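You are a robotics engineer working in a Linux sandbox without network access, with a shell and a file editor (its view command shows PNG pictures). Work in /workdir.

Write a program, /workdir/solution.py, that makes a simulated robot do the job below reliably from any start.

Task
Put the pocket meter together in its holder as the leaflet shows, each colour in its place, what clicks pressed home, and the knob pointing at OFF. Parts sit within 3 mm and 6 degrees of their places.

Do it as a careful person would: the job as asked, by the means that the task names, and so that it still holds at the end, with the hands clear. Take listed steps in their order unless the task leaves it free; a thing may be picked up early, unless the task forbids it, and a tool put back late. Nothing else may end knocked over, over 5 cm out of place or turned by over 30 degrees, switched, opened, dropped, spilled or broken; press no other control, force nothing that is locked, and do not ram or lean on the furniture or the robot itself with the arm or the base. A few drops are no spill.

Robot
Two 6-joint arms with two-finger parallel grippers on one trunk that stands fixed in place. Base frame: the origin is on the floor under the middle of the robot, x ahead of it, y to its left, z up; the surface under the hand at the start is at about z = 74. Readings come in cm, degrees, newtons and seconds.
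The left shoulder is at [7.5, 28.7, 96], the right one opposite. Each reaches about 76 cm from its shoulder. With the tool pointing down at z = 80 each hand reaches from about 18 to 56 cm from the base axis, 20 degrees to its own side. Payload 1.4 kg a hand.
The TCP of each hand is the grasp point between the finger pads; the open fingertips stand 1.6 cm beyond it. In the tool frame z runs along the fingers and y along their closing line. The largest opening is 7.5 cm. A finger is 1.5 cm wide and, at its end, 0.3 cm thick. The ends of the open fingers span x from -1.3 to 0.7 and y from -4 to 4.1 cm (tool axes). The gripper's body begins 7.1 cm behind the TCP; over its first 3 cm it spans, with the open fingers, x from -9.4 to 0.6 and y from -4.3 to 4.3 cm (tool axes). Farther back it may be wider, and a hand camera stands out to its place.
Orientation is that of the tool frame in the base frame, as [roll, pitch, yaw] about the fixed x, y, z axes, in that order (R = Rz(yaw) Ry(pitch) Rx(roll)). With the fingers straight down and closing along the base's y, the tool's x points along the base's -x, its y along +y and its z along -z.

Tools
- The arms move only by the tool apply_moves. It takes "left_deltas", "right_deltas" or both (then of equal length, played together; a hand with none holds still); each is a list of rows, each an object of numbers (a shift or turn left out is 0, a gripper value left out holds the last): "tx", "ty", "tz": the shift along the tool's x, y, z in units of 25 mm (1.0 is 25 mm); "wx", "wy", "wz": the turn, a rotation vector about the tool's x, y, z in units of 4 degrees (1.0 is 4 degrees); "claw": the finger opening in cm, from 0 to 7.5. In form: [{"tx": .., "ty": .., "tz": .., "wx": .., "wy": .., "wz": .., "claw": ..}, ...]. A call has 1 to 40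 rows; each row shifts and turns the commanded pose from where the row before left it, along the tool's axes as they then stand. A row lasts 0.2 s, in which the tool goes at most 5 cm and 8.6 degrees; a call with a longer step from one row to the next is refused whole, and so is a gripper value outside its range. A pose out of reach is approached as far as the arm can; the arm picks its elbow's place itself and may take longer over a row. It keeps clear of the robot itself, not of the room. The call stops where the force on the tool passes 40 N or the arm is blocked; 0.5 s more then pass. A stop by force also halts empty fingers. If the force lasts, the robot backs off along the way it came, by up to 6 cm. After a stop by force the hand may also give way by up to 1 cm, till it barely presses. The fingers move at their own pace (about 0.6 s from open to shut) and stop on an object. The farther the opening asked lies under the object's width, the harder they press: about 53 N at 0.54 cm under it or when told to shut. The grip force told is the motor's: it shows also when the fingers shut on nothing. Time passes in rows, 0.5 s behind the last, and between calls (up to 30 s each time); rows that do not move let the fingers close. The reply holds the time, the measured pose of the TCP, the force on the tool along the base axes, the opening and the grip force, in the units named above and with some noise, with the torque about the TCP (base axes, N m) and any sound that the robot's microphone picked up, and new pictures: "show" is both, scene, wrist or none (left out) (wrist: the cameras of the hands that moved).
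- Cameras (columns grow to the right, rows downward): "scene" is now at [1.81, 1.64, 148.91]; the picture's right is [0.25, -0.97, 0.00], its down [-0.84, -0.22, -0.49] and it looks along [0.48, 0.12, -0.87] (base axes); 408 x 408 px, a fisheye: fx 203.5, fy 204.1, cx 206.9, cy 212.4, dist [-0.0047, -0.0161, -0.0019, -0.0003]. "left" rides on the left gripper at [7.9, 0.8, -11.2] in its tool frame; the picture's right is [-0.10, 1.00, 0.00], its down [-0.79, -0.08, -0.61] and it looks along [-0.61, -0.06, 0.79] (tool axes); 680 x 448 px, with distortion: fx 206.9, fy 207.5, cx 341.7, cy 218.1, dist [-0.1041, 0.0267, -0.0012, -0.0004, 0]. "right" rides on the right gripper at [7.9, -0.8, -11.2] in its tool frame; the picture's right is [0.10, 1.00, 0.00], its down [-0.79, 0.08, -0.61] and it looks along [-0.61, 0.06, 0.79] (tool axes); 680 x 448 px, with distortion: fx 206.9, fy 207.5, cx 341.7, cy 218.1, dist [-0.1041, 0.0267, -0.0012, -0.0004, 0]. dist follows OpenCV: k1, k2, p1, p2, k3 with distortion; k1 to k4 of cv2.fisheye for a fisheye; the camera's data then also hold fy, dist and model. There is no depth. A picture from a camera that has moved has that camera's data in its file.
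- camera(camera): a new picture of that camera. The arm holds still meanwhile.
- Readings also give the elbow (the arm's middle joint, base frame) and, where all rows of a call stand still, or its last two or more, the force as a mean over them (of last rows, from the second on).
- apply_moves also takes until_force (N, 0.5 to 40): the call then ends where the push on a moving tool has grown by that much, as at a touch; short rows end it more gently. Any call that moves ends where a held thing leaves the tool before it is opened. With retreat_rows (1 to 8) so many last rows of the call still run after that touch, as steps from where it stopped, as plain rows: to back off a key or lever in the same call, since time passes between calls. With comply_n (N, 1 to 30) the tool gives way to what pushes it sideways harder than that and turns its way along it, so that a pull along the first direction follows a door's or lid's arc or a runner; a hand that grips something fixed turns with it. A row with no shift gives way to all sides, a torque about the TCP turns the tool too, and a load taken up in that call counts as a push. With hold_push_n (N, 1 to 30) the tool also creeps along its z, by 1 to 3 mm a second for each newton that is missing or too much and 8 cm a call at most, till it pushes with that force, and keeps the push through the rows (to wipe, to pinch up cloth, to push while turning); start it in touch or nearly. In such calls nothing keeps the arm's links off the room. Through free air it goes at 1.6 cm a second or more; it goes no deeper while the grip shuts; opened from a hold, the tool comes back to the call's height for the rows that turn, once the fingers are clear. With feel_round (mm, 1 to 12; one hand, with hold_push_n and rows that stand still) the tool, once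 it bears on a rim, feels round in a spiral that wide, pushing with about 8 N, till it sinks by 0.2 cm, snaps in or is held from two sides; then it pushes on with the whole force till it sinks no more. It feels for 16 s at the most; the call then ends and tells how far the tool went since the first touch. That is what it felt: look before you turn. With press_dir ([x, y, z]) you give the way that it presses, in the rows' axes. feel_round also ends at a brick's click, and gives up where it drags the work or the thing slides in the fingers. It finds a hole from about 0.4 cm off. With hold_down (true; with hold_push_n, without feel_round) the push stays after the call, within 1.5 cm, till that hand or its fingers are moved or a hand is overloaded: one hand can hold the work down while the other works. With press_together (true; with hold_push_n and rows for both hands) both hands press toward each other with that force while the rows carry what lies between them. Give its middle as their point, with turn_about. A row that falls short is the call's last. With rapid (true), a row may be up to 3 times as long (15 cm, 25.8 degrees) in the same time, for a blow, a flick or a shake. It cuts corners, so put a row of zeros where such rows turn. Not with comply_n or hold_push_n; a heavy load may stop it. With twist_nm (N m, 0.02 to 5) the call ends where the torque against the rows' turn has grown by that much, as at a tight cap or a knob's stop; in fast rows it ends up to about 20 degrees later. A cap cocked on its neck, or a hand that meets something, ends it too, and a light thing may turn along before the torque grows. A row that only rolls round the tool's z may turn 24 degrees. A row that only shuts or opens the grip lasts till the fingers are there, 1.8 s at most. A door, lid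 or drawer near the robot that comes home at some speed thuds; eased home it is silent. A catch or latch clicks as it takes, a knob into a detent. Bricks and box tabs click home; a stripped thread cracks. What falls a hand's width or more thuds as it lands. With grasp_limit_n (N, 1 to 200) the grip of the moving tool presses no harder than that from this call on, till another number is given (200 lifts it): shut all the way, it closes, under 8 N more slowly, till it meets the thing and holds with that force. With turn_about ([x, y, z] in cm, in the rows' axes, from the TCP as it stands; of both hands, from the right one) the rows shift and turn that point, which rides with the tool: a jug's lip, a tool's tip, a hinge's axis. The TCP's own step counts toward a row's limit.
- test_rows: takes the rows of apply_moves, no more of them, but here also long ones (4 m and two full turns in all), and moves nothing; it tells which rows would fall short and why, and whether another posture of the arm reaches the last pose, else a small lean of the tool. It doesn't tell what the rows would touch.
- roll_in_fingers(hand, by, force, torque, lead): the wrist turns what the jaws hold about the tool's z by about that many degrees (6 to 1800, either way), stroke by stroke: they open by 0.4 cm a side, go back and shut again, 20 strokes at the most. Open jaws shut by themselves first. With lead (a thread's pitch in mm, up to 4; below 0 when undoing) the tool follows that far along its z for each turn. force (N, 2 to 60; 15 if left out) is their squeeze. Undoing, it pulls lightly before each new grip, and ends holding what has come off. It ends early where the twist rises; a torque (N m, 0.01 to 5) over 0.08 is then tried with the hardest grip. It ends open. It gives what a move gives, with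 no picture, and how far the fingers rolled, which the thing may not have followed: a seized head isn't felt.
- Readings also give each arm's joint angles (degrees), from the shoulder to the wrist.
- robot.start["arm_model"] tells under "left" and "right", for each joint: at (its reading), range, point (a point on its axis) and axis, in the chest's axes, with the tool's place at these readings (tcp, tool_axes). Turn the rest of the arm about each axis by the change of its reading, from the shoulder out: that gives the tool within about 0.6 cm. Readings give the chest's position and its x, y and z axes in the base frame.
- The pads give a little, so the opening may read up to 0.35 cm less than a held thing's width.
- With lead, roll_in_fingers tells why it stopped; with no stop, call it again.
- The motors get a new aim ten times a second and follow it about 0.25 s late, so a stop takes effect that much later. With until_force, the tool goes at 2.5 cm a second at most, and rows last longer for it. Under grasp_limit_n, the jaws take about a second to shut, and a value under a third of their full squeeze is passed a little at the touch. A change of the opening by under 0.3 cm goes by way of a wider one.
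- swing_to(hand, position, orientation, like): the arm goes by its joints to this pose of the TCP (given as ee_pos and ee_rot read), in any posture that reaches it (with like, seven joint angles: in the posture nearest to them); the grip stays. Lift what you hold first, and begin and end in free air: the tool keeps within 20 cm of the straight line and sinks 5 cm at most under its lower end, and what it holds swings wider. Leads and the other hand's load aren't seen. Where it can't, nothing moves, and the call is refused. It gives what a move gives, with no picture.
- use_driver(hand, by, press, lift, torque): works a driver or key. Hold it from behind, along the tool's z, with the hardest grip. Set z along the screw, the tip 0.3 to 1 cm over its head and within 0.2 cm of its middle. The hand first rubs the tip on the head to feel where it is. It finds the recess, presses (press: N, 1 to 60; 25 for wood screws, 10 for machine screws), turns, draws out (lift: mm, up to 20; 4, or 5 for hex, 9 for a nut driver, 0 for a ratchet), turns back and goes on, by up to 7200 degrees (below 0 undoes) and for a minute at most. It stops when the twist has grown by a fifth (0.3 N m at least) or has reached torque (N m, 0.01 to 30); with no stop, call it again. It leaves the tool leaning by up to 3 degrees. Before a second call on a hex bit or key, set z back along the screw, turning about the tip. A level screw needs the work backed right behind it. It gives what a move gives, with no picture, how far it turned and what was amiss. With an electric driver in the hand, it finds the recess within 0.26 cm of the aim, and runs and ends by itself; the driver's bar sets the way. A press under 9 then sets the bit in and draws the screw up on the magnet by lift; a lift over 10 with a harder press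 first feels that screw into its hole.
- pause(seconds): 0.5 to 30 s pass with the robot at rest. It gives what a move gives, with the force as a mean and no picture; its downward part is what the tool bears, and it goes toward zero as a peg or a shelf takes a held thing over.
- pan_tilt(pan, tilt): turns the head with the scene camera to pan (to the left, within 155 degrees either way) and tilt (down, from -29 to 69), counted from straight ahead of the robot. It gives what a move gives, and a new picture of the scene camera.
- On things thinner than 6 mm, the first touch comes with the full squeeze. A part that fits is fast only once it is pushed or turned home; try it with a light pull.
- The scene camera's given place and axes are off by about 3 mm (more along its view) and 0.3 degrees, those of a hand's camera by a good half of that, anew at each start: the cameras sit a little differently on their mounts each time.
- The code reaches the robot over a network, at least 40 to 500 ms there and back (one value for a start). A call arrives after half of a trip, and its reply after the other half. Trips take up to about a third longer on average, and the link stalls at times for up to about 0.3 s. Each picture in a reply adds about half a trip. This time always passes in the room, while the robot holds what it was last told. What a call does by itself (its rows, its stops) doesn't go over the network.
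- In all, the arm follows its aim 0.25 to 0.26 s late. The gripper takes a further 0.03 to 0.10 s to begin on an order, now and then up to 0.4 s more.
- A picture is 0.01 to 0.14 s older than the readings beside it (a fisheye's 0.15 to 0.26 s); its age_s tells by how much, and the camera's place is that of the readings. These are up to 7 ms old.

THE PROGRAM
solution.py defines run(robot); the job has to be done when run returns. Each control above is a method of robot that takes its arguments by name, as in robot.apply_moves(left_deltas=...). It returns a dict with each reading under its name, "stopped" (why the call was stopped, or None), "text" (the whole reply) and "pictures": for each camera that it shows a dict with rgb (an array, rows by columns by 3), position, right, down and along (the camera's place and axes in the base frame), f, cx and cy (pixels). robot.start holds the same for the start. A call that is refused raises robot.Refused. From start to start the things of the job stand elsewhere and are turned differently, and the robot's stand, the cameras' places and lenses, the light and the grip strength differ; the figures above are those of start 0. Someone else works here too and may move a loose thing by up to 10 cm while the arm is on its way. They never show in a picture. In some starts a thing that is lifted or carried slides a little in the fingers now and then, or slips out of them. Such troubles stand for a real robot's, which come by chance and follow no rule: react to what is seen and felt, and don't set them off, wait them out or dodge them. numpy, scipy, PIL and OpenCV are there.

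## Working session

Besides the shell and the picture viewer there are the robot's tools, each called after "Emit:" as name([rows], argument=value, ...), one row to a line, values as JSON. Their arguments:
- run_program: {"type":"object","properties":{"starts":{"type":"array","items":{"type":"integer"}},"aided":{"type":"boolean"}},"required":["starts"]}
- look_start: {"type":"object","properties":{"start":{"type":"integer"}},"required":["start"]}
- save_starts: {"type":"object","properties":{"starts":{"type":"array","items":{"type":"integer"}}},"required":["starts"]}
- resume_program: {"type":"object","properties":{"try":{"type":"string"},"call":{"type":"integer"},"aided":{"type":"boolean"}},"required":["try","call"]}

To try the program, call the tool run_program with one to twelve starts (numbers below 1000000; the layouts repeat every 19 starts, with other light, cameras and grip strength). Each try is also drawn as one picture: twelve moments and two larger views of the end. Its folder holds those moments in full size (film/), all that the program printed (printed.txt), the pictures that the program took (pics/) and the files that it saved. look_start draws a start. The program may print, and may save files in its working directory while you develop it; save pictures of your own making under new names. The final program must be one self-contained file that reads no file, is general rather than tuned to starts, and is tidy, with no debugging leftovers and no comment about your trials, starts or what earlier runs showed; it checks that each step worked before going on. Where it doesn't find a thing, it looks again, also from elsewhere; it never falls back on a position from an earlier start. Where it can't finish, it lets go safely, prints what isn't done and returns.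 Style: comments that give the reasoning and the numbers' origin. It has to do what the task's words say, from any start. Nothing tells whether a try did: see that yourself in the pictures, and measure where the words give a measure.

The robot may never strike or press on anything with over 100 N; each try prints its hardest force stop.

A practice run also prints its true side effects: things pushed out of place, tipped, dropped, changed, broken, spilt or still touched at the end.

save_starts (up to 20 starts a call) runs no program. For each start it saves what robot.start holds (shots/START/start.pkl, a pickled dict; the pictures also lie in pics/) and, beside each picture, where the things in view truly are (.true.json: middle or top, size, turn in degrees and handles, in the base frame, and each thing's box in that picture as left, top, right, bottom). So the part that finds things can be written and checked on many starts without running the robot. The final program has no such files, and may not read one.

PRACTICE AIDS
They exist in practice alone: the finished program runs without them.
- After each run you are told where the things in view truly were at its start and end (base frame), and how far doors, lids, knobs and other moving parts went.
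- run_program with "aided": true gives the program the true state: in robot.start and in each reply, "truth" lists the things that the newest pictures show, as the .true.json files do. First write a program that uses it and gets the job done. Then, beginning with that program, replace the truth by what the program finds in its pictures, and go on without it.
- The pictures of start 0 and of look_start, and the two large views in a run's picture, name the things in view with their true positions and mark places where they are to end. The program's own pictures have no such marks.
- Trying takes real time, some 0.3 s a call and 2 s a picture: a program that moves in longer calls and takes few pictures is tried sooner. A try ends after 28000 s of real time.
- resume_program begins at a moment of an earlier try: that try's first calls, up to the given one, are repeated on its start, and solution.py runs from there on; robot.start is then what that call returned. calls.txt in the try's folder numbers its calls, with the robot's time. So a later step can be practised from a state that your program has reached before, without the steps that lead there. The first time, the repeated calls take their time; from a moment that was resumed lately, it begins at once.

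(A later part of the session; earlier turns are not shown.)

```bash
cd /workdir && cat src/g_plan.py
```

```text
# ---------------------------------------------------------------- where each part belongs, and how it is held

NO_CATCH, LIGHT, STIFF = 0, 12, 22      # N; light catches take at 3 to 7, stiff ones at up to 17


class Part:
    """base, seat: the thing that it goes on, and where on that
    entry: how far above its seat it first meets something that it must fit
    point, depth: its spot between the pads, and how far the fingertips reach below that
    widths: its width for each yaw of the hand that has faces to grip
    catch: how hard it may be pressed to make it click
    shifts: how far along its faces the fingers may be set
    stops: for a part that may come to rest on a stop or rib inside its seat, how high that is"""

    def __init__(self, base, seat, entry, point, depth, widths, catch, shifts=(0,), stops=0.0):
        self.base, self.seat, self.entry, self.catch, self.stops = base, pose(seat), entry, catch, stops
        self.point, self.depth, self.widths, self.shifts = point, depth, widths, shifts
        # Any higher, and it is on the rim; past that, only a stiff catch or a stop holds a part up.
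        self.mouth = 0.4 * entry if catch == LIGHT else max(0.8 * entry, 1.3 * stops)

    def tool(self, yaw, lean, shift):
        """The tool's pose in the part's frame. The more it leans, the nearer the part lies to the
        fingertips' lower corner, so that the pads still cover it."""
        x = 0.008 * lean
        drop = (0.6 - abs(x)) * abs(np.sin(np.radians(lean)))
        z = FINGER[0, 0] - (self.depth - drop) / np.cos(np.radians(lean))
        return flat(*self.point, yaw) @ hand((shift, 0, 0), 0, lean) @ pose((-x, 0, -z))


def both_ways(wide, long):
    return {0: wide, 90: long, 180: wide, 270: long}


def all_round(diameter):
    return dict.fromkeys(range(0, 360, 15), diameter)


# In the leaflet's order, with its colours and sides.
PARTS = {
    'battery': Part('holder', (-3.0, 0, 0.81), 2.25, (0, 0, 1.25), 0.55, both_ways(4.9, 2.62), STIFF, stops=0.68),
    'board': Part('holder', (0, 0, 2.62), 0.45, (0.6, 0, 0.7), 0.4, all_round(0.68), NO_CATCH),
    'white fuse': Part('board', (-3.39, 1.3, 0.56), 0.45, (0, 0, 0.31), 0.27, both_ways(0.6, 3.2), STIFF, (0, -0.07, -0.14), stops=0.42),
    'orange fuse': Part('board', (-3.39, -1.3, 0.56), 0.45, (0, 0, 0.31), 0.27, both_ways(0.6, 3.2), STIFF, (0, -0.07, -0.14), stops=0.42),
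    'white button': Part('board', (6.6, 1.3, 1.0), 0.56, (0, 0, 0.85), 0.45, all_round(1.08), LIGHT),
    'black button': Part('board', (6.6, -1.3, 1.0), 0.56, (0, 0, 0.85), 0.45, all_round(1.08), LIGHT),
    'rotor': Part('board', (0.6, 0, 0.18), 0.95, (0, 0, 0.97), 0.42, all_round(1.55), NO_CATCH),
    'display': Part('board', (4.2, 0, 0.16), 0.35, (0, 0, 0.95), 0.35, both_ways(4.4, 2.4), NO_CATCH),
    'front shell': Part('holder', (0, 0, 2.8), 0.85, (0, 0, 1.2), 0.6, {0: 6.0, 180: 6.0}, STIFF),
    'knob': Part('front shell', (0.58, 0, 1.15), 0.65, (0, 0, 1.7), 0.42, both_ways(0.9, 2.8), LIGHT),
    'black collar': Part('front shell', (-6.6, 1.3, 1.8), 0.62, (0, 0, 0.65), 0.35, all_round(1.56), LIGHT),
    'red collar': Part('front shell', (-6.6, -1.3, 1.8), 0.62, (0, 0, 0.65), 0.35, all_round(1.56), LIGHT),
}
LEANS = (-24, -18, -12, -6, 0, 8, 16, 24, 30, 36, 41)
TRAVEL = TABLE + 7.5        # the finished meter, the tallest thing in the way, stands 6.1 high
RELAY_COST = 12             # what setting a part down on the way counts for, against cramped grips
MARGINS, MARGIN_COSTS = (0, 0.08, 0.16, 0.24, 0.32), (np.inf, 20, 8, 3, 1, 0)
# The fingers look 1.2 cm wide at their rounded ends, but touch things as if they were 1.4.
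FINGER_POINTS = np.array([(x, y, z) for a, b, count in ((0, 1, 14), (1, 2, 8))
                          for z, x0, x1, y0, y1 in np.linspace(FINGER[a], FINGER[b], count)
                          for x in np.linspace(x0 - 0.08, x1 + 0.1, 9) for y in (y0, y1)])
# Edges of the gripper's body, the camera and the wrist.
HAND_POINTS = np.array([(x, s * y, z) for s in np.linspace(-1, 1, 5) for x, y, z in
                        ((-9.4, 5.0, -6.5), (0.9, 5.0, -6.5), (-9.4, 6.5, -12), (10.5, 3.0, -9.5), (-9.4, 4.5, -22))])


def symmetries(name):
    return range(0, 360, 15 if name in ROUND else 180 if name in TWO_WAY else 360)


def seat_of(bench, name):
    """Where a part belongs, turned as nearly as it may be to how it lies now."""
    seat = bench[PARTS[name].base].T @ PARTS[name].seat
    turn = yaw_of(inv(seat) @ bench[name].T)
    return seat @ flat(0, 0, 0, turn - wrap(turn, symmetries(name).step))


def apart(thing, T):
    """How far the farthest point of a thing lies from where it would in another pose."""
    return np.linalg.norm(apply(thing.T, thing.shape.points) - apply(T, thing.shape.points), axis=1).max()


def unseated(bench, name):
    """Whether a part has left its seat; on the rim, one of its edges lies over 4 mm too high."""
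    return name in PARTS and apart(bench[name], seat_of(bench, name)) > 0.35


def entered(bench, name):
    """Whether a part that clicks lies past the rim of its seat, so that it only wants pressing."""
    off = gap(bench[name].T, seat_of(bench, name))
    return PARTS[name].catch > 0 and norm(off[:2]) < 0.35 and off[2] < PARTS[name].mouth and norm(off[3:]) < 20


def aloft(T, bodies):
    """The tool's pose raised so that hand and load clear all on the table."""
    return raised(T, max(0, TRAVEL - min(apply(T @ own, shape.points)[:, 2].min() for shape, own in bodies)))


def relief(bodies, xs, ys):
    """Heights above the table over a grid."""
    points = np.stack(np.meshgrid(xs, ys, [0], indexing='ij'), -1).reshape(-1, 3)
    return np.maximum(heights(bodies, points) - TABLE, -9).reshape(len(xs), len(ys))


def round_patch(radius):
    return cv2.getStructuringElement(cv2.MORPH_ELLIPSE, (2 * round(radius) + 1,) * 2)


class Site:
    """A pose of a part, and what it costs to have a hand on it there. The surroundings are kept
    as heights along the part's own upright, since that is the way the fingers come and go."""
    CELL, HALF = 0.08, 80

    def __init__(self, bench, name, T, entry=0.0, seat=False):
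        self.name, self.part, self.T, self.entry, self.seat = name, PARTS[name], T, entry, seat
        self.bench, self.strains, self.squeezes, self.shunned = bench, {}, {}, []
        level = flat(0, 0, TABLE) @ inv(T)
        steps = self.CELL * np.arange(-self.HALF, self.HALF + 1)
        top = relief([(thing.shape, level @ thing.T) for thing in bench.things.values() if thing.name != name], steps, steps)
        # The fingertips may touch what the part lies on; from all else they keep a margin.
        self.reliefs = [cv2.dilate(np.where(top > 0.1, top + min(margin, 0.1), top - 0.1), round_patch(margin / self.CELL))
                        for margin in MARGINS]

    def cost(self, arm, grip, *widths):
        """For a grip (yaw, lean, shift), with the fingers at each of some openings."""
        if (arm, grip) not in self.strains:
            self.strains[arm, grip] = self.strain(arm, self.part.tool(*grip)) + 8 * self.shunned.count(grip[:2])
        if np.isinf(self.strains[arm, grip]):
            return np.inf
        for width in widths:
            if (grip, width) not in self.squeezes:
                self.squeezes[grip, width] = self.squeeze(self.part.tool(*grip), width)
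        return self.strains[arm, grip] + max(self.squeezes[grip, width] for width in widths)

    def squeeze(self, H, width):
        points = apply(H, np.vstack([(FINGER_POINTS + (0, width / 2, 0)) * (1, side, 1) for side in SIDES]))
        i, j = (points[:, :2] / self.CELL + self.HALF).round().astype(int).clip(0, 2 * self.HALF).T
        return MARGIN_COSTS[sum((points[:, 2] > top[i, j]).all() for top in self.reliefs)]

    def strain(self, arm, H):
        """An arm likes room to its joints' limits, a bent elbow and a straight wrist. For a hard
        press its command goes some 2 cm down and back, and there it needs room as well."""
        T = self.T @ H
        room = arm.room(T)
        if room < 3:
            return np.inf
        room = min(room, arm.room(aloft(T, [(SHAPES[self.name], inv(H))])) + 2)
        if room < 3 or self.bench.clearance(apply(T, HAND_POINTS)) < 1.0:
            return np.inf
        q = arm.joints(T)
        hemmed = self.seat and self.part.catch == STIFF and arm.room(pose((-2, 0, -2)) @ T) < 0
        return (8 * hemmed + (max(0, 14 - room) / 4) ** 2 + (max(0, 65 - q[2]) / 15) ** 2
                + (q[5] / 70) ** 2 + ((q[4] - 90) / 25) ** 2)


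class Plan:
    """The cheapest way for one arm to take a part at one site and to put it down at another,
    where it lies turned against them by `turns`. H is the tool's pose in the part's frame.
    final: the goal is the part's seat; entered: it is in there already and only wants pressing."""
    final = entered = False

    def __init__(self, arms, source, target, turns=(0, 0)):
        part, self.cost, self.source, self.target = source.part, np.inf, source, target
        for arm, lean, shift in itertools.product(arms, LEANS, part.shifts):
            # At about 12 degrees of lean the wrist stands right over the fingertips.
            own = ((lean - 12) / 12) ** 2 + 3 * abs(shift)
            for yaw, width in part.widths.items():
                grip = ((yaw + turns[0]) % 360, lean, shift)
                taking, spare = min((price + source.cost(arm, grip, width, width + spare), spare)
                                    for spare, price in ((1.0, 0), (0.7, 1), (0.4, 4)))
                if own + taking >= self.cost:
                    continue
                putting, spin = min((target.cost(arm, ((yaw + turns[1] + spin) % 360, lean, shift), width + 0.2), spin)
                                    for spin in symmetries(source.name))
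                if own + taking + putting < self.cost:
                    self.cost, self.arm, self.H = own + taking + putting, arm, part.tool(yaw, lean, shift)
                    self.grip, self.spin = grip, flat(0, 0, 0, turns[1] + spin)
                    self.goal, self.width, self.opening = target.T @ self.spin, width, width + spare
                    self.info = (arm.side, round(self.cost, 1), 'yaw', round(yaw_of(source.T) + yaw) % 360, round(yaw_of(self.goal) + yaw) % 360, 'lean', lean, spare, shift, self.goal[:3, 3].round(1))  #DBG

    def set_aside(self, bench):
        """Makes its goal a level spot that suits the grip as it has come to be, or else the part's old place."""
        choices = [(50, self.source, np.eye(4))]
        for (extra, site), turn in itertools.product(resting_places(bench, self.source.name), range(0, 360, 15)):
            spin = flat(0, 0, 0, turn)
            H = spin @ inv(self.arm.grip)
            choices.append((extra + site.strain(self.arm, H) + site.squeeze(H, self.width + 0.5), site, spin))
        _, self.target, self.spin = min(choices, key=lambda choice: choice[0])
        self.final, self.goal = False, self.target.T @ self.spin


def resting_places(bench, name):
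    """Free level spots on the table or the parts boards, first those that both arms reach best,
    as (extra cost, site). The knob stands best in its ring; elsewhere it balances on its stem."""
    cell = 0.25
    xs, ys = np.arange(26, 56, cell), np.arange(-20, 24, cell)
    top = relief(bodies_of([thing for thing in bench.things.values() if thing.name != name]), xs, ys)
    patch = round_patch((np.hypot(*SHAPES[name].size[:2]) / 2 + 0.7) / cell)
    free = (cv2.dilate(top, patch) - cv2.erode(top, patch) < 0.05) & (top > -0.1) & (top < 0.9)
    spots = []
    for i, j in sorted(np.argwhere(free), key=lambda ij: np.hypot(xs[ij[0]] - 39, 0.7 * ys[ij[1]])):
        if len(spots) < 5 and all(np.hypot(xs[i] - x, ys[j] - y) > 5 for x, y, _ in spots):
            spots.append((xs[i], ys[j], TABLE + top[i, j]))
    places = [(10 * (name == 'knob'), Site(bench, name, pose(spot))) for spot in spots]
    in_ring = bench['mat'].T @ pose((*RING, 0.88))
    if name == 'knob' and all(norm(gap(thing.T, in_ring)[:2]) > thing.shape.radius + 1.5
                              for thing in bench.loose() if thing.name != name):
        places.append((0, Site(bench, name, in_ring, 0.68)))
    return places


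def make_plan(bench, arms, name, shunned=()):
    """Straight to the seat if that comes easy; else to a place where the part can be taken anew.
    shunned: the (yaw, lean) of grips that have failed on it."""
    part = PARTS[name]
    source = Site(bench, name, bench[name].T, 0.7, entered(bench, name))
    source.shunned = shunned
    seat = Site(bench, name, bench[part.base].T @ part.seat, part.entry, True)
    best = Plan(arms, source, source if source.seat else seat)
    best.final, best.entered, least = True, source.seat, best.cost
    if least > RELAY_COST + 2 and name in ON_MAT and not best.entered:
        for extra, place in resting_places(bench, name):
            for turn in range(0, symmetries(name).step, 15):
                first = Plan(arms, source, place, (0, turn))
                if first.cost + extra + RELAY_COST < least:
                    total = first.cost + extra + RELAY_COST + Plan(arms, place, seat, (turn, 0)).cost
                    if total < least:
                        best, least = first, total
    best.total = least  #DBG
    if np.isinf(least):
        raise Failure('no arm can take it from where it lies')
    return best
```

```bash
cd /workdir && cat src/h_job.py
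```

```text
# ---------------------------------------------------------------- the job

GRIP_FORCE = 25
HOVER = 1.2                 # fingertips that have come down to this height over their grip touch nothing yet
GAP = 0.7                   # degrees of shoulder, about 5 mm, left to go while a part is lined up
# Where to aim beside the seat, try by try, in the tool's axes: the camera is least sure along x.
SEEKING = ((0, 0), (0, 0), (0.09, 0), (-0.09, 0), (0, 0.07), (0, -0.07))


class Job:
    def __init__(self, robot):
        self.robot, self.bench = robot, Bench()
        self.arms = self.left, self.right = Arm(robot, 'left'), Arm(robot, 'right')
        self.active = self.plan = None

    # ---- getting about

    @staticmethod
    def parked(arm):
        """Out at the arm's own side, clear of the other arm and of the scene camera's view."""
        return hand((24, 48 * arm.sign, 98), 45 * arm.sign)

    def travel(self, arm, T, **options):
        """Up, across, and to a stop above T. After a move that fell short, the robot finds the way
        across by itself, higher by the 5 cm that it may sink."""
        over = aloft(T, arm.bodies())
        if arm.astray:
            with contextlib.suppress(Interrupted):
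                arm.through([raised(aloft(arm.place(), arm.bodies()), 5)])
            arm.swing(next((raised(over, by) for by in (5, 3) if arm.room(raised(over, by)) > 0), over))
        up = aloft(arm.place(), arm.bodies())
        arm.through([up] * int(norm(gap(up, arm.place())) > 0.3) + [over], **options)

    def use(self, arm):
        if self.active not in (arm, None):
            self.travel(self.active, self.parked(self.active))
        self.active = arm
        return arm

    def view_from(self, arm, point, distance):
        """Looks at a point on the table, or as nearly at it as the arm reaches."""
        towards = np.r_[(point - shoulder(arm.sign))[:2], 0]
        yaw = 0.5 * np.degrees(np.arctan2(towards[1], towards[0]))
        for back, lean in itertools.product(range(0, 30, 4), (10, 15, 20, 25, 30, 35, 5, 0, -5)):
            T = hand(point - back * towards / norm(towards), yaw, lean) @ pose((0, 0, -distance))
            if arm.room(T) > 8 and self.bench.clearance(apply(T, HAND_POINTS)) > 3:
                self.travel(self.use(arm), T, claw=7.5)
                return self.bench.look(arm)
        return None

    # ---- finding things

    def survey(self):
        bench = self.bench
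        for arm in self.arms:
            arm.swing(self.parked(arm))
        for pan, tilt in ((12, 60), (12, 48), (-10, 60), (35, 60)):
            if bench.furnish(View(self.robot.pan_tilt(pan=pan, tilt=tilt)['pictures']['scene'])):
                break
        if not all(name in bench.things for name in FURNITURE):
            raise Failure('the holder or a parts board is nowhere to be seen')
        for arm, support, names in ((self.left, 'tray', ON_TRAY), (self.right, 'mat', ON_MAT)):
            middle = apply(bench[support].T, (0, 0, 1))
            # The first picture shows the holder too, and so teaches the arm where it truly is.
            self.view_from(arm, (middle + bench['holder'].T[:3, 3]) / 2, 20)
            for shift in (0, -6, 6):
                view = self.view_from(arm, middle + (shift, 0, 0), 15)
                for name in names:
                    if view and bench.trust(name) < 1.15:
                        bench.find(view, name, middle, 12.5 if support == 'mat' else 8)
                if min(bench.trust(name) for name in names) >= 1.15:
                    break

    def search(self, name):
        """Looks for a part from above its last place, and then from above all the others."""
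        bench = self.bench
        home = bench['tray' if name in ON_TRAY else 'mat'].T
        spots = [bench[name].T[:3, 3] * (1, 1, 0) + (0, 0, TABLE + 1)] if name in bench.things else []
        spots += [apply(home, (x, 0, 1)) for x in (0, -7, 7)] + [apply(bench['holder'].T, (x, 0, 1)) for x in (0, -14)]
        for spot in spots:
            view = self.view_from(self.left if spot[1] > 4 else self.right, spot, 13)
            if bench.trust(name) or view and bench.find(view, name, spot, 12):
                return
        raise Failure('it is nowhere to be seen')

    # ---- taking a part

    def pick(self, name):
        """Takes a part up, and sets the plan for it."""
        bench, shunned = self.bench, []
        for _ in range(7):
            if not bench.trust(name):
                self.search(name)
            plan = self.plan = make_plan(bench, self.arms, name, shunned)
            planned = {thing.name: thing.T for thing in bench.loose()}
            log('PLAN', name, plan.final, plan.info)  #DBG
            arm = self.use(plan.arm)
            self.travel(arm, bench[name].T @ plan.H, claw=plan.opening)
            if self.reach_for(name, plan, planned) and self.grasp(name, plan):
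                return
            if self.undisturbed(name, planned):
                shunned.append(plan.grip[:2])
        raise Failure('it could not be gripped')

    def undisturbed(self, name, planned):
        """Whether the part and its neighbours still lie as they did for the plan."""
        bench = self.bench
        if not bench.trust(name):
            return False
        near = [thing for thing in bench.loose() if norm(gap(thing.T, bench[name].T)[:2]) < 6]
        return all(thing.name in planned and norm(gap(thing.T, planned[thing.name]) * (1, 1, 1, 0.05, 0.05, 0.05)) < 0.5
                   for thing in near)

    def reach_for(self, name, plan, planned):
        """Brings the open fingers down round the part."""
        bench, arm = self.bench, plan.arm
        for height, pace in ((HOVER, 2.0), (0, 0.6)):
            if not (bench.look(arm) and self.undisturbed(name, planned)):
                return False
            arm.through([bench[name].T @ pose((0, 0, height)) @ plan.H], pace)
        T = bench[name].T @ plan.H
        log('  down', gap(arm.place(), T))  #DBG
        if gap(arm.place(), T)[2] > 0.4:        # a finger has landed on something
            return False
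        arm.trim(T, np.eye(4), 0.1, 30 if name in ROUND else 2, rise=0.08)
        log('  trimmed', gap(arm.place(), T))  #DBG
        return True

    def grasp(self, name, plan):
        """Shuts the fingers, and measures the part in them while it still lies."""
        bench, arm, part = self.bench, plan.arm, PARTS[name]
        arm.claw(0, grasp_limit_n=GRIP_FORCE)
        log('  shut', arm.width, plan.width, arm.reply[arm.side + '_grip_force'])  #DBG
        lying = bench[name].T
        if not plan.width - 0.3 < arm.width < plan.width + 0.2:
            arm.claw(plan.opening)
            return False
        H = plan.H
        if len(part.widths) > 4:        # a round grip leaves the part's turn as it is
            H = flat(*part.point, yaw_of(inv(lying) @ arm.place() @ inv(H))) @ inv(pose(part.point)) @ H
        # The pads centre the part and set it square; it keeps its place along them.
        slip = gap(inv(arm.place()) @ lying @ H, np.eye(4)) * (1, 0, 1, 0, 1, 0)
        arm.held, arm.grip = bench.things.pop(name), nudge(np.eye(4), slip) @ inv(H)
        view = bench.look(arm)
        if view:
            before = arm.grip  #DBG
            arm.grip = bench.fit_load(view, arm, (0.06, 0.02, 0.03, 0.5, 1, 2 if name == 'board' else 0.5)).T
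            log('  grip', 'slip', slip, 'fit', gap(arm.grip, before), 'dz', gap(arm.load(), lying))  #DBG
        if not plan.entered:
            arm.through([pose(lying[:3, 2] * 1.5) @ arm.place()], 0.6)
        return True

    # ---- putting it down

    def watch_load(self, plan, push=0):
        """Looks at the seat, and whether the part still lies in the fingers as it did. Gives its pose."""
        bench, arm = self.bench, plan.arm
        if arm.width < plan.width - 0.3:
            raise Dropped('the fingers are empty')
        view = bench.look(arm, push)
        if not view:
            return raised(arm.load(), 0.025 * push)
        # Weight and push slide a part up or down. Only a big one in free air shows its distance and
        # tilt as well; given that freedom, a small or half hidden one would fit in many a wrong pose.
        along, tilt = (0.02, 1) if push else (0.15, 6) if arm.held.shape.radius > 1.8 else (0.04, 1.5)
        steady = bench.fit_load(view, arm, (0.02, 0.01, 0.01, 0.2, 0.3, 0.5))
        slid = bench.fit_load(view, arm, (along, 0.02, 0.4, 0.5, tilt, 3))
        log('  load', steady.score, gap(steady.T, arm.grip), slid.score, gap(slid.T, arm.grip), 'SLID' * (slid.score > max(1.2 * steady.score, 0.45)))  #DBG
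        arm.grip = (slid if slid.score > max(1.2 * steady.score, 0.45) else steady).T
        return view.T @ inv(arm.mount) @ arm.grip

    def goal(self, name, plan):
        part = PARTS[name]
        return self.bench[part.base].T @ part.seat @ plan.spin if plan.final else plan.goal

    def within_reach(self, name, plan):
        """Whether the arm still gets to the goal; a part that has turned in the fingers may forbid it."""
        return plan.arm.room(self.goal(name, plan) @ inv(plan.arm.grip)) > -2

    def line_up(self, name, plan, offset):
        """Brings the load to where a turn of the shoulder alone takes it into the mouth of its seat.
        The seats forgive about 1 mm; the demands ease as the tries go on."""
        arm = plan.arm
        for slack in np.linspace(1, 2, 6) * (1 if plan.final else 2):
            if not self.within_reach(name, plan):
                return False
            heading = 30 if name in ROUND else np.degrees(0.04 * slack / arm.held.shape.radius)
            mouth = pose(offset) @ raised(self.goal(name, plan), plan.target.entry)
            turns, shifts = arm.turns_to(mouth, arm.grip, heading)
            if abs(turns[LIFT] - GAP - 0.1) > 0.5 or np.abs(turns[PITCH:]).max() > 1.5:
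                arm.through([arm.place(arm.joints(mouth @ inv(arm.grip)) - GAP * ONLY_LIFT)], 2.0)
            elif turns[ROLL] or shifts[PITCH:].max() > 0.05 * slack:
                arm.trim(mouth, arm.grip, 0.035 * slack, heading)
            else:
                return True
            self.watch_load(plan)
        return arm.turns_to(mouth, arm.grip, 30)[1][PITCH:].max() < 0.2

    def insert(self, name, plan, offset):
        """One try at the seat; tells whether the part went in."""
        arm = plan.arm
        if not self.line_up(name, plan, offset):
            return False
        goal, arm.snapped = pose(offset) @ self.goal(name, plan), False
        home = arm.sink(goal, plan.target.entry, 3 if plan.final else 1)
        log('  in', gap(arm.load(), goal), arm.reply[arm.side + '_contact_force'], arm.width, arm.snapped)  #DBG
        if not plan.final:
            return gap(arm.load(), goal)[2] < 0.45
        if gap(arm.load(), goal)[2] > PARTS[name].mouth:
            return False
        return self.press_home(name, plan, home) if PARTS[name].catch else self.height(name, plan, 3) < 0.17

    def height(self, name, plan, push):
        """How high the load stands over its seat under a push; the camera sees past the arm's bending."""
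        seen, goal = self.watch_load(plan, push), self.goal(name, plan)
        log('  height', gap(seen, goal)[2])  #DBG
        return min(gap(seen, goal)[2], gap(plan.arm.load(), goal)[2] + 0.12 + 0.025 * push)

    def press_home(self, name, plan, about):
        """Presses harder and harder till a click is heard. Gives up only on the rim: a pull on a
        part that is past it would lift what it sits on.
        A part that may rest on a stop is shoved to and fro under little weight, till it drops off."""
        arm, part = plan.arm, PARTS[name]
        axis = self.bench[part.base].T[:3, 0]
        for down, along in [(7, 0), (12, 0), (17, 0)] + [(3, 6), (17, 1), (3, -6), (17, -1)] * bool(part.stops) + [(22, 0)]:
            if arm.snapped or down > part.catch:
                break
            if down < 7:
                arm.ease()
            arm.press(about, down * DOWN + along * axis)
            log(f'  press{down}', gap(arm.load(), self.goal(name, plan)), arm.reply[arm.side + '_contact_force'], arm.width, arm.snapped)  #DBG
            if down == 7 and not (arm.snapped or plan.entered) and self.height(name, plan, down) > part.mouth:
                return False
        arm.ease()
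        return True

    def put(self, name, plan):
        """Takes the held part to its goal and leaves it there. Tells whether it got there."""
        arm = plan.arm
        if plan.entered:
            arm.snapped = False
            self.press_home(name, plan, arm.joints(raised(arm.place(), gap(self.goal(name, plan), arm.load())[2])))
            self.release(name, plan)
            return True
        self.travel(arm, self.goal(name, plan) @ inv(arm.grip))
        self.watch_load(plan)
        for x, y in SEEKING:
            if not self.within_reach(name, plan):
                break
            tool = arm.place()
            if self.insert(name, plan, (x * tool[:3, 0] + y * tool[:3, 1]) * (1, 1, 0)) or not self.withdraw(name, plan):
                self.release(name, plan)
                return True
        return False

    def withdraw(self, name, plan):
        """Lifts the load off its seat for a new try. If what it sits on comes along, the load
        was in after all: then both go back down, and the answer is no."""
        arm, before = plan.arm, self.goal(name, plan)
        arm.through([raised(arm.place(), max(0, before[2, 3] + plan.target.entry + 0.7 - arm.load()[2, 3]))], 1.0)
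        self.watch_load(plan)
        if gap(self.goal(name, plan), before)[2] < 0.25:
            return True
        log('CAME ALONG', name, gap(self.goal(name, plan), before))  #DBG
        back = nudge(arm.load(), gap(before, self.goal(name, plan)) * (1, 1, 1, 0, 0, 0))
        arm.press(arm.sink(back, 0, 3), 7 * DOWN)
        arm.ease()
        self.watch_load(plan)
        return False

    def let_go(self, arm):
        """Enters the load as lying where the hand has it."""
        thing, thing.T = arm.held, arm.load()
        arm.held, self.bench.things[thing.name] = None, thing
        thing.spread = np.diag(np.square(LYING))
        return thing

    def release(self, name, plan):
        """Opens as far as the neighbours allow, draws back, and looks whether the part sits."""
        bench, arm, part = self.bench, plan.arm, PARTS[name]
        H = inv(plan.target.T) @ pose(gap(self.goal(name, plan), arm.load())[:3]) @ arm.place()
        spare = next((s for s in (1.0, 0.7, 0.45) if plan.target.squeeze(H, plan.width + s) <= 3), 0.3)
        thing = self.let_go(arm)
        thing.T, thing.seated, thing.clicked = self.goal(name, plan), plan.final, arm.snapped
        if plan.final:
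            thing.spread = np.diag(np.square((0.06, 0.06, 0.06, 0.5, 0.5, 1e-3 if name in ROUND else 1.5)))
        arm.claw(plan.width + spare)
        arm.through([raised(arm.place(), 1.5), raised(arm.place(), 3.5)], 1.0)
        view = bench.look(arm)
        sure = arm.snapped or not part.catch
        if plan.final and view:
            self.check_seat(view, name, sure)
        # No click: a finger may have been in the way, so it gets one more press with the freest grip.
        # Not every click is heard, though; after that second press the picture alone decides.
        if not (sure or plan.entered):
            bench[name].seated = False

    def check_seat(self, view, name, sure=True):
        """Counts a part as loose if a picture shows it better off its seat, or not at all. It has to
        show that clearly where touch said otherwise, and by 3 mm; after a click by twice that."""
        thing, seat = self.bench[name], seat_of(self.bench, name)
        home, seen = Thing(name, seat, (0.04, 0.04, 0.04, 0.3, 0.3, 1)), Thing(name, thing.T, (0.1, 0.1, 0.3, 4, 4, 4))
        for guess in (home, seen):
            adjust(view, [guess], self.bench.but(name), rounds=((5, 3), (2, 2)))
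        log('SEAT', name, self.active.snapped, home.score, home.points, gap(home.T, seat), seen.score, gap(seen.T, seat))  #DBG
        far, better = (0.6, 0.1) if thing.clicked else (0.3, 0.1) if sure else (0.2, 0.04)
        if apart(seen, seat) > far and seen.score > max(home.score + better, 0.4):
            log('NOT SEATED', name)  #DBG
            thing.T, thing.spread, thing.seated = seen.T, np.diag(np.square(LEANING)), False
        elif home.points > 25 and home.score < 0.25:
            log('NOT SEATED, missing', name)  #DBG
            thing.seated, thing.missed = False, True

    # ---- the whole

    def fit(self, name):
        """Gets a part home, and starts anew from wherever it is when that goes wrong."""
        for _ in range(12):
            if self.bench.seated(name):
                return
            try:
                if not self.active.held:
                    self.restore(PARTS[name].base)
                    self.pick(name)
                if not self.put(name, self.plan):
                    log('BACK', name)  #DBG
                    self.plan.set_aside(self.bench)
            except (Interrupted, self.robot.Refused) as trouble:
                log('INTERRUPTED', name, trouble)  #DBG
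                if isinstance(trouble, Dropped) and self.active.held:
                    self.let_go(self.active).missed = True
        if not self.bench.seated(name):
            raise Failure('it would not go home')

    def restore(self, name):
        """Seats a part anew that has been knocked out of place, unless the rotor covers its handle."""
        bench = self.bench
        if unseated(bench, name) and not (name == 'board' and bench.seated('rotor')):
            log('RESTORE', name, gap(bench[name].T, seat_of(bench, name)))  #DBG
            riders = [other for other, part in PARTS.items()
                      if part.base == name and other in bench.things and (bench.seated(other) or entered(bench, other))]
            bench[name].seated = False
            self.fit(name)
            for other in riders:
                bench[other].T = seat_of(bench, other)

    def inspect(self):
        """A last look from above at the front shell and at what sits on it, the knob's arrow included."""
        bench = self.bench
        view = self.view_from(self.active, bench['front shell'].T[:3, 3], 8)
        for name, part in PARTS.items():
            if view and 'front shell' in (name, part.base):
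                self.check_seat(view, name)

    def retire(self):
        """Sets down what is still held, where it was taken, and takes the hands away."""
        arm = self.active
        with contextlib.suppress(Interrupted, self.robot.Refused):
            if arm and arm.held:
                self.travel(arm, self.plan.source.T @ inv(arm.grip))
                arm.through([self.plan.source.T @ inv(arm.grip)], 0.6, until_force=8)
        with contextlib.suppress(Interrupted, self.robot.Refused):
            if arm and arm.held:
                arm.claw(arm.width + 0.6)
                self.let_go(arm)
            self.use(None)


def run(robot):
    job = Job(robot)
    step = 'looking round'
    try:
        job.survey()
        for step in PARTS:
            job.fit(step)
        job.inspect()
        for step in PARTS:
            if PARTS[step].base == 'front shell':
                job.fit(step)
    except (Failure, Interrupted, robot.Refused) as trouble:
        print(f'Stopped at {step}: {trouble}.')
    job.retire()
    missing = [name for name in PARTS if not job.bench.seated(name)]
    print('Not in place: ' + ', '.join(missing) + '.' if missing else 'The meter is together, with the knob at OFF.')
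```

```bash
cd /workdir && sed -n 262,300p src/d_vision.py; sed -n 1,48p src/e_arm.py; cat dev/harness.py dev/main.py dev/replay.py
```

```text
        # Shade and glare are what a small thing's surroundings have in common; hidden spots vote both ways.
        light = np.where(usable[..., None], 100 * seen / (expected + 1), 100 + 50 * (-1) ** np.arange(len(grid))[:, None])
        seen = seen * 100 / cv2.medianBlur(light.clip(55, 160).astype(np.uint8), 4 * half + 1)
    seen = seen @ CHANNELS.T * DAMPED
    unexplained = np.linalg.norm(seen - expected @ CHANNELS.T * DAMPED, axis=-1)
    palette = np.unique([s.colour * shade for s in shape.solids for shade in (1, 0.6)], axis=0) @ CHANNELS.T * DAMPED
    apart = np.linalg.norm(seen - palette[:, None, None], axis=-1)
    gains = ((unexplained - apart) / (unexplained + apart + 6) * usable).astype(np.float32)     # 6: the grain
    promise = cv2.blur(np.maximum(gains.max(0), 0), (max(2, int(shape.size[:2].min() / cell)),) * 2)

    # The shape looks about the same all over a tile that is a third of the distance wide.
    found = []
    tiles = np.array_split(np.arange(half, half + 2 * span + 1), int(6 * reach / distance) + 1)
    for rows, columns in ((r, c) for r in tiles for c in tiles):
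        if promise[np.ix_(rows, columns)].max() < 0.12:
            continue
        i, j = rows[len(rows) // 2], columns[len(columns) // 2]
        window = np.s_[rows[0] - half:rows[-1] + half + 1, columns[0] - half:columns[-1] + half + 1]
        patch = rays[i - half:i + half + 1, j - half:j + half + 1]
        for turn in turns:
            colours = cast([(shape, pose(grid[i, j]) @ turn @ pose(-shape.middle))], eye, patch.reshape(-1, 3))[1]
            inside = np.isfinite(colours[:, 0]).reshape(patch.shape[:2]).astype(np.float32)
            nearest = np.linalg.norm(np.nan_to_num(colours) @ CHANNELS.T * DAMPED - palette[:, None], axis=-1).argmin(0)
            masks = {k: inside * (nearest == k).reshape(inside.shape) for k in np.unique(nearest[inside.ravel() > 0])}
            # Each colour should gain where the shape has it, and lose just outside the outline.
            outside = 1 - cv2.dilate(inside, np.ones((3, 3)))
            rims = {k: cv2.blur(mask, (7, 7)) * outside for k, mask in masks.items()}
            rim_size = sum(rim.sum() for rim in rims.values())
            merit = sum(cv2.matchTemplate(gains[k][window], masks[k] / inside.sum() - 0.6 * rims[k] / rim_size, cv2.TM_CCORR)
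                        for k in masks)
            for a, b in np.argwhere((merit >= cv2.dilate(merit, np.ones((7, 7)))) & (merit > 0.2)):
                found.append((float(merit[a, b]), pose(grid[rows[a], columns[b]]) @ turn @ pose(-shape.middle)))
    return sorted(found, key=lambda entry: -entry[0])


# ---------------------------------------------------------------- the arms
# Six joints: shoulder pan and lift, elbow, wrist pitch, yaw and roll. Lengths and ranges are those
# of robot.start['arm_model'], but the elbow is kept 14 degrees short of stretched.

LIMITS = np.array([(-148, 173), (-88, 118), (28, 175), (-88, 88), (2, 178), (-118, 118)], float)
UPPER_ARM, FOREARM, BEND = 26.4, np.hypot(24.5, 6.0), np.arctan2(6.0, 24.5)
WRIST_TO_TOOL = pose((0, 0, 0), (0, 90, 0)) @ pose((4.4, 0, 16.63))

# Measured on the arms, for each joint. A motor stays where it is while its command lies within
# FRICTION (degrees) of SAG from it. Once it slides, it comes to rest SCATTER from where it should.
FRICTION = np.array([0.4, 1.55, 0.9, 0.7, 0.75, 0.7])
SAG = np.array([0, -0.27, -0.25, 0.15, 0, 0])
SCATTER = np.array([0.1, 0.15, 0.3, 0.2, 0.1, 0.1])
PLAY = np.array([0.2, 0, 0, 0, 0, 0])       # how far a motor may stray without taking its link along
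TRAILING = np.array([0, 0, 0, 0.7, 0.7, 0.7])       # rows of its speed that it trails beyond the common delay
STIFFNESS = np.array([140, 140, 140, 17.5, 17.5, 17.5])     # N cm a degree
LIFT, PITCH, YAW, ROLL = 1, 3, 4, 5
ONLY_LIFT, DOWN = np.eye(6)[LIFT], -np.eye(3)[2]

# What sets the true hand apart from its readings: the motors' zeros (6), a shift of the whole arm
# (3), and a rest that holds only near the posture where it was seen (6).
REST = np.array([0.15, 0.15, 0.15, 0.3, 0.3, 0.3])
ERROR_SIZES = np.r_[np.full(6, 2.0), np.full(3, 1.0), REST]


def shoulder(sign):
    return np.array([6.0, 30.0 * sign, 96.0])


def forward(sign, q):
    pitch = q[1] + q[2] - 90 + q[3]
    a, b, c = np.radians(q[1]), np.radians(q[1] + q[2]) - BEND, np.radians(pitch)
    out = 2 + UPPER_ARM * np.sin(a) + FOREARM * np.sin(b) + 7.4 * np.cos(c)
    up = UPPER_ARM * np.cos(a) + FOREARM * np.cos(b) - 7.4 * np.sin(c)
    return (flat(*shoulder(sign), -sign * q[0]) @ pose((out, 0, up), (0, pitch, 0))
            @ flat(0, 0, 0, sign * (q[4] - 90)) @ pose(turn=(-sign * q[5], 0, 0)) @ WRIST_TO_TOOL)


def inverse(sign, T):
    """The joint angles for a pose of the tool; beyond reach the elbow comes out stretched."""
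    wrist = T @ inv(WRIST_TO_TOOL)
    x, y, z = wrist[:3, 3] - shoulder(sign)
    pan = np.degrees(np.arctan2(y, x))
    M = flat(0, 0, 0, -pan) @ wrist
    pitch, yaw, roll = np.arctan2(-M[2, 0], M[0, 0]), np.arcsin(np.clip(M[1, 0], -1, 1)), np.arctan2(-M[1, 2], M[1, 1])
    out, up = np.hypot(x, y) - 2 - 7.4 * np.cos(pitch), z + 7.4 * np.sin(pitch)


# ---------------------------------------------------------------- development harness
import os, pickle, time, json, sys, traceback
np.set_printoptions(suppress=True, linewidth=220, precision=2)
cv2.setNumThreads(1)
class Rec:
    """Counts and records the calls."""
    def __init__(s, robot, n=0):
        s.robot, s.start, s.Refused, s.n, s.t = robot, robot.start, robot.Refused, n, 0
        s.f = open('calls.pkl', 'wb'); s.dump('start', {}, robot.start)
    def dump(s, name, kw, r):
        r = dict(r)
        if r.get('pictures'): r['pictures'] = {c: {k: v for k, v in p.items() if k != 'rgb'} for c, p in r['pictures'].items()}
        pickle.dump((s.n, name, kw, r), s.f); s.f.flush()
    def __getattr__(s, name):
        if name.startswith('_'): raise AttributeError(name)
        def call(**kw):
            if s.n > globals().get('CFG', {}).get('maxcalls', 640): raise RuntimeError('too many calls')
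            try: r = getattr(s.robot, name)(**kw)
            except s.Refused as e:
                log('REFUSED', name, e); raise
            s.n += 1; s.t = r.get('t', s.t); s.dump(name, kw, r)
            if r.get('stopped'): log('STOPPED', r['stopped'])
            extra = {k: r[k] for k in r if k not in s.start and 'joints allow' not in k and 'mean force' not in k and k != 'stops so far'}
            if extra and name not in ('test_rows', 'camera'): log('EXTRA', extra)
            return r
        return call
REC = None
def log(*a):
    with open('log.txt', 'a') as f:
        print(f'[{REC.n} {REC.t:.0f}s cpu{time.process_time():.0f}]' if REC else '', *[round(x, 2) if isinstance(x, float) else x for x in a], file=f)
def start_number(): return int(os.getcwd().split('start')[-1].split('_')[0])


def snapshot(job, tag):
    def thing(t): return {k: v for k, v in t.__dict__.items() if k != 'shape'}
    arms = [{k: (thing(v) if k == 'held' and v else v) for k, v in a.__dict__.items() if k not in ('robot', 'reply')} for a in job.arms]
    pickle.dump((REC.n, {k: thing(t) for k, t in job.bench.things.items()}, arms, job.active and job.active.side), open(f'state_{tag}.pkl', 'wb'))
    log('SNAP', tag, 'call', REC.n)
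def restore(robot, path):
    n, things, arms, active = pickle.load(open(path, 'rb'))
    def thing(d):
        t = Thing(d['name'], d['T']); t.__dict__.update(d); return t
    job = RealJob.__new__(RealJob); job.robot = robot; robot.n = n; job.bench = Bench(); job.bench.things = {k: thing(d) for k, d in things.items()}
    job.arms = []; job.plan = None
    for d in arms:
        a = Arm.__new__(Arm); a.__dict__.update(d); a.robot = robot; a.held = a.held and thing(a.held); job.arms.append(a)
    job.left, job.right = job.arms; job.active = active and getattr(job, active); job.survey = lambda: None
    return job
RealJob, real_run, real_fit = Job, run, Job.fit
def dev_fit(job, name):
    if not job.bench.seated(name):
        if list(PARTS).index(name) >= CFG.get('upto', 99): raise Failure('upto')
        snapshot(job, name.replace(' ', '_'))
    real_fit(job, name)
Job.fit = dev_fit
real_insert = Job.insert
def dev_insert(job, name, plan, offset):
    if plan.final and name in CFG.get('bias', {}):
        offset = np.array(CFG['bias'].pop(name)); log('BIAS', name, offset)
    return real_insert(job, name, plan, offset)
Job.insert = dev_insert
def run(robot):
    global REC, CFG, Job
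    REC = robot = Rec(robot)
    CFG = json.load(open('/workdir/dev/cfg.json')) if os.path.exists('/workdir/dev/cfg.json') else {}
    if CFG.get('code'): exec(CFG['code'], globals())
    if CFG.get('state'):
        class Job(RealJob):
            def __new__(cls, robot): return restore(robot, CFG['state'])
    try:
        real_run(robot)
    except Exception:
        log(traceback.format_exc()); print(traceback.format_exc()[-400:])
# replay.py RUN : runs the present sources on the recorded replies; saves what each look saw
exec(open('/workdir/dev/lib.py').read())
import copy
run=sys.argv[1]; cs=calls(run); P=pictures(run); d=glob.glob(f'/workdir/runs/{run}*')[0]
class Fake:
    Refused=ValueError
    def __init__(s):
        s.start=cs[0][3]; s.n=0; s.t=0
        for c in ('left','right','scene'): s.start['pictures'][c]=loadpic(f'{d}/pics/000_{c}.png')
    def __getattr__(s,name):
        def call(**kw):
            s.n+=1; n,nm,k,r=cs[s.n]; assert nm==name and n<int(os.environ.get('UPTO',9999)),(n,nm,name)
            if n in P: r['pictures']={P[n][0]:P[n][1]}
            return r
        return call
REC=Fake(); out={}
def log(*a):
    t=' '.join(str(round(x,2) if isinstance(x,float) else x) for x in a)
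    if len(sys.argv)>2 and re.search(sys.argv[2],t) and REC.n>=int((sys.argv+[0])[3]): print(REC.n,re.sub(' +',' ',t).replace('0.','.')[:170])
look=Bench.look
def mylook(self,arm,push=0):
    v=look(self,arm,push)
    if v: out[REC.n]=dict(side=arm.side,motors=arm.motors,angles=arm.angles,push=push,errors=arm.errors,T=v.T,rgb=v.rgb.clip(0,255).astype(np.uint8),pic={k:x for k,x in P[REC.n][1].items() if k!='rgb'},mount=arm.mount,width=arm.width,held=arm.held and arm.held.name,grip=arm.grip,things={k:(t.T,t.seated) for k,t in self.things.items()})
    return v
Bench.look=mylook
try:
    job=Job(REC); job.survey()
    for name in PARTS: job.fit(name)
except Exception as e: print(repr(e))
pickle.dump(out,open(f'/tmp/looks_{run}.pkl','wb')); print(run,len(out))
```

```bash
cd /workdir && export OMP_NUM_THREADS=1 OPENBLAS_NUM_THREADS=1; nproc; cat dev/t_mc.py dev/t_plan.py; UPTO=211 timeout 500 python dev/replay.py 028_start163 'display|tipped' 0 | head -30
```

```text
1
# feasibility with random arm errors; MOVE=1 also displaces the part that is next
exec(open('/workdir/dev/t_plan.py').read().split("if __name__")[0])
rng=np.random.default_rng(int(os.environ.get('SEED',0))); MOVE=int(os.environ.get('MOVE',0))
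arms=[Arm(Fake(0),s) for s in('left','right')]
for st in map(int,sys.argv[1:]):
    b=world(st); out=[]; t0=time.time()
    for n,p in PARTS.items():
        S=b[p.base].T@p.seat
        for a in arms: a.errors=np.r_[rng.normal(size=6)*(.7,1,1.2,2,2,2),rng.normal(size=3)*.4,np.zeros(6)]
        if n in b.things:
            if MOVE and n in ON_MAT and 'fuse' not in n:
                for k in range(200):
                    d=rng.uniform(-10,10,2); T=flat(*d,0)@b[n].T@flat(0,0,0,rng.uniform(-30,30)); T[2,3]=74.8 if n!='knob' else 74.8
                    if norm(d)<10 and (np.abs(apply(inv(b['mat'].T),T[:3,3]))[:2]<(10.5,8.2)).all() and lift_to_rest(SHAPES[n],T,bodies_of(b.but(n)))<.01: b[n].T=T; break
            try:
                for k in range(3):
                    pl=make_plan(b,arms,n)
                    if pl.cost>12 or k>1 or pl.info[6]>36: out.append(f"{n[:7]}:{pl.info[0][0]}{pl.info[1]}/{pl.info[6]}/{pl.info[7]}"+('' if pl.final else '>'))
                    if pl.final: break
                    b[n].T=pl.goal
            except Failure: out.append(f'{n}:NONE{b[n].T[:2,3].round(1)},{yaw_of(b[n].T):.0f}')
        b.things[n]=Thing(n,S); b[n].seated=True
    print(st,round(time.time()-t0),' '.join(out),flush=True)
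exec(open('/workdir/dev/lib.py').read())
import time
log=lambda *a:None
class Fake:
    def __init__(s,st): s.start=pickle.load(open(f'/workdir/shots/{st}/start.pkl','rb'))
def world(st):
    t=start_truth(st); b=Bench(); h=t['holder']; b['table'].T=h
    for c in ('left','right','scene'):
        for x in json.load(open(f'/workdir/shots/{st}/pics/000_{c}.true.json'))['things']:
            if x['name']=='parts board': t['mat' if max(x['size'])>21.5 else 'tray']=flat(*x['centre'][:2],74,wrap(x['yaw']+90,180))
    for k,T in t.items(): b.things[k]=Thing(k,T)
    v=View(loadpic(f'/workdir/shots/{st}/pics/000_scene.png')); v.balance(bodies_of(b.but()),np.array([40,20,74.]))
    b.find_furniture(v,'leaflet',apply(h,(29,4,0)),20)
    return b
if __name__=='__main__':
  arms=[Arm(Fake(0),s) for s in('left','right')]
  for st in map(int,sys.argv[1:]):
    b=world(st); out=[]; t0=time.time()
    for n,p in PARTS.items():
        S=b[p.base].T@p.seat
        if n in b.things:
            try:
                for k in range(3):
                    pl=make_plan(b,arms,n)
                    if pl.cost>3 or not pl.final or k: out.append(f"{n[:7]}:{pl.info[0][0]}{pl.info[1]}/{pl.info[6]}"+('' if pl.final else f'>{pl.goal[:3,3].round().astype(int)}'))
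                    if pl.final: break
                    b[n].T=pl.goal
            except Failure: out.append(n+':NONE')
        b.things[n]=Thing(n,S); b[n].seated=True
    print(st,round(time.time()-t0),' '.join(out))
16  tipped display .43 .54 9.65 [ 9.574 -1.183 . ] [ 51.172 -25.133 76.035]
16 find display merit .29 score .54 183 [ 51.186 -25.018 75.35 ] 9.8 9.65 [[.29, .43], [.28, .18], [.27, .12], [.26, .35], [.25, .23]]
16  tipped black collar .63 .63 .41 [ .409 -.001 -. ] [ 39.136 -24.18 75.312]
18  tipped display .44 .53 14.59 [14.565 -.898 -. ] [ 51.16 -25.315 75.936]
18 find display merit .31 score .44 149 [ 51.116 -25.178 75.561] 14.25 .01 [[.31, .44], [.26, .42], [.24, .26], [.24, .32], [.22, .3]]
20  tipped display .48 .58 6.84 [6.292 2.677 . ] [ 51.203 -25.08 76.089]
20 find display merit .38 score .58 190 [ 51.171 -25.004 75.399] 1.55 6.84 [[.42, .38], [.38, .48], [.37, .14], [.35, .41], [.33, .18]]
22  tipped orange fuse .58 .76 16.65 [16.267 -3.546 -. ] [ 41.651 -1.402 75.846]
22  tipped white fuse .65 .71 6.09 [-5.989 1.103 -. ] [ 41.144 -14.436 75.865]
24 look right doubt 2.35 score .74 off [ .08 -.21 .025 -.064 -.078 -.114] {'white fuse': (.25, 82), 'display': (.1, 75)}
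24  tipped white fuse .6 .71 11.62 [11.603 -.594 . ] [ 41.046 -14.377 75.845]
24  tipped display .15 .16 14.4 [14.375 .92 -. ] [ 51.547 -25.211 75.946]
24 review display .1 .16 [ .381 -.036 -.157 8.222 -3.06 6.317]
24  tipped display .04 .05 .06 [ .014 .062 -. ] [ 51.008 -23.867 76.255]
24 find display merit .2 score .04 94 [ 51.011 -23.867 75.562] 9.63 .0 [[.2, .04]]
AssertionError((39, 'apply_moves', 'camera'))
028_start163 13
```

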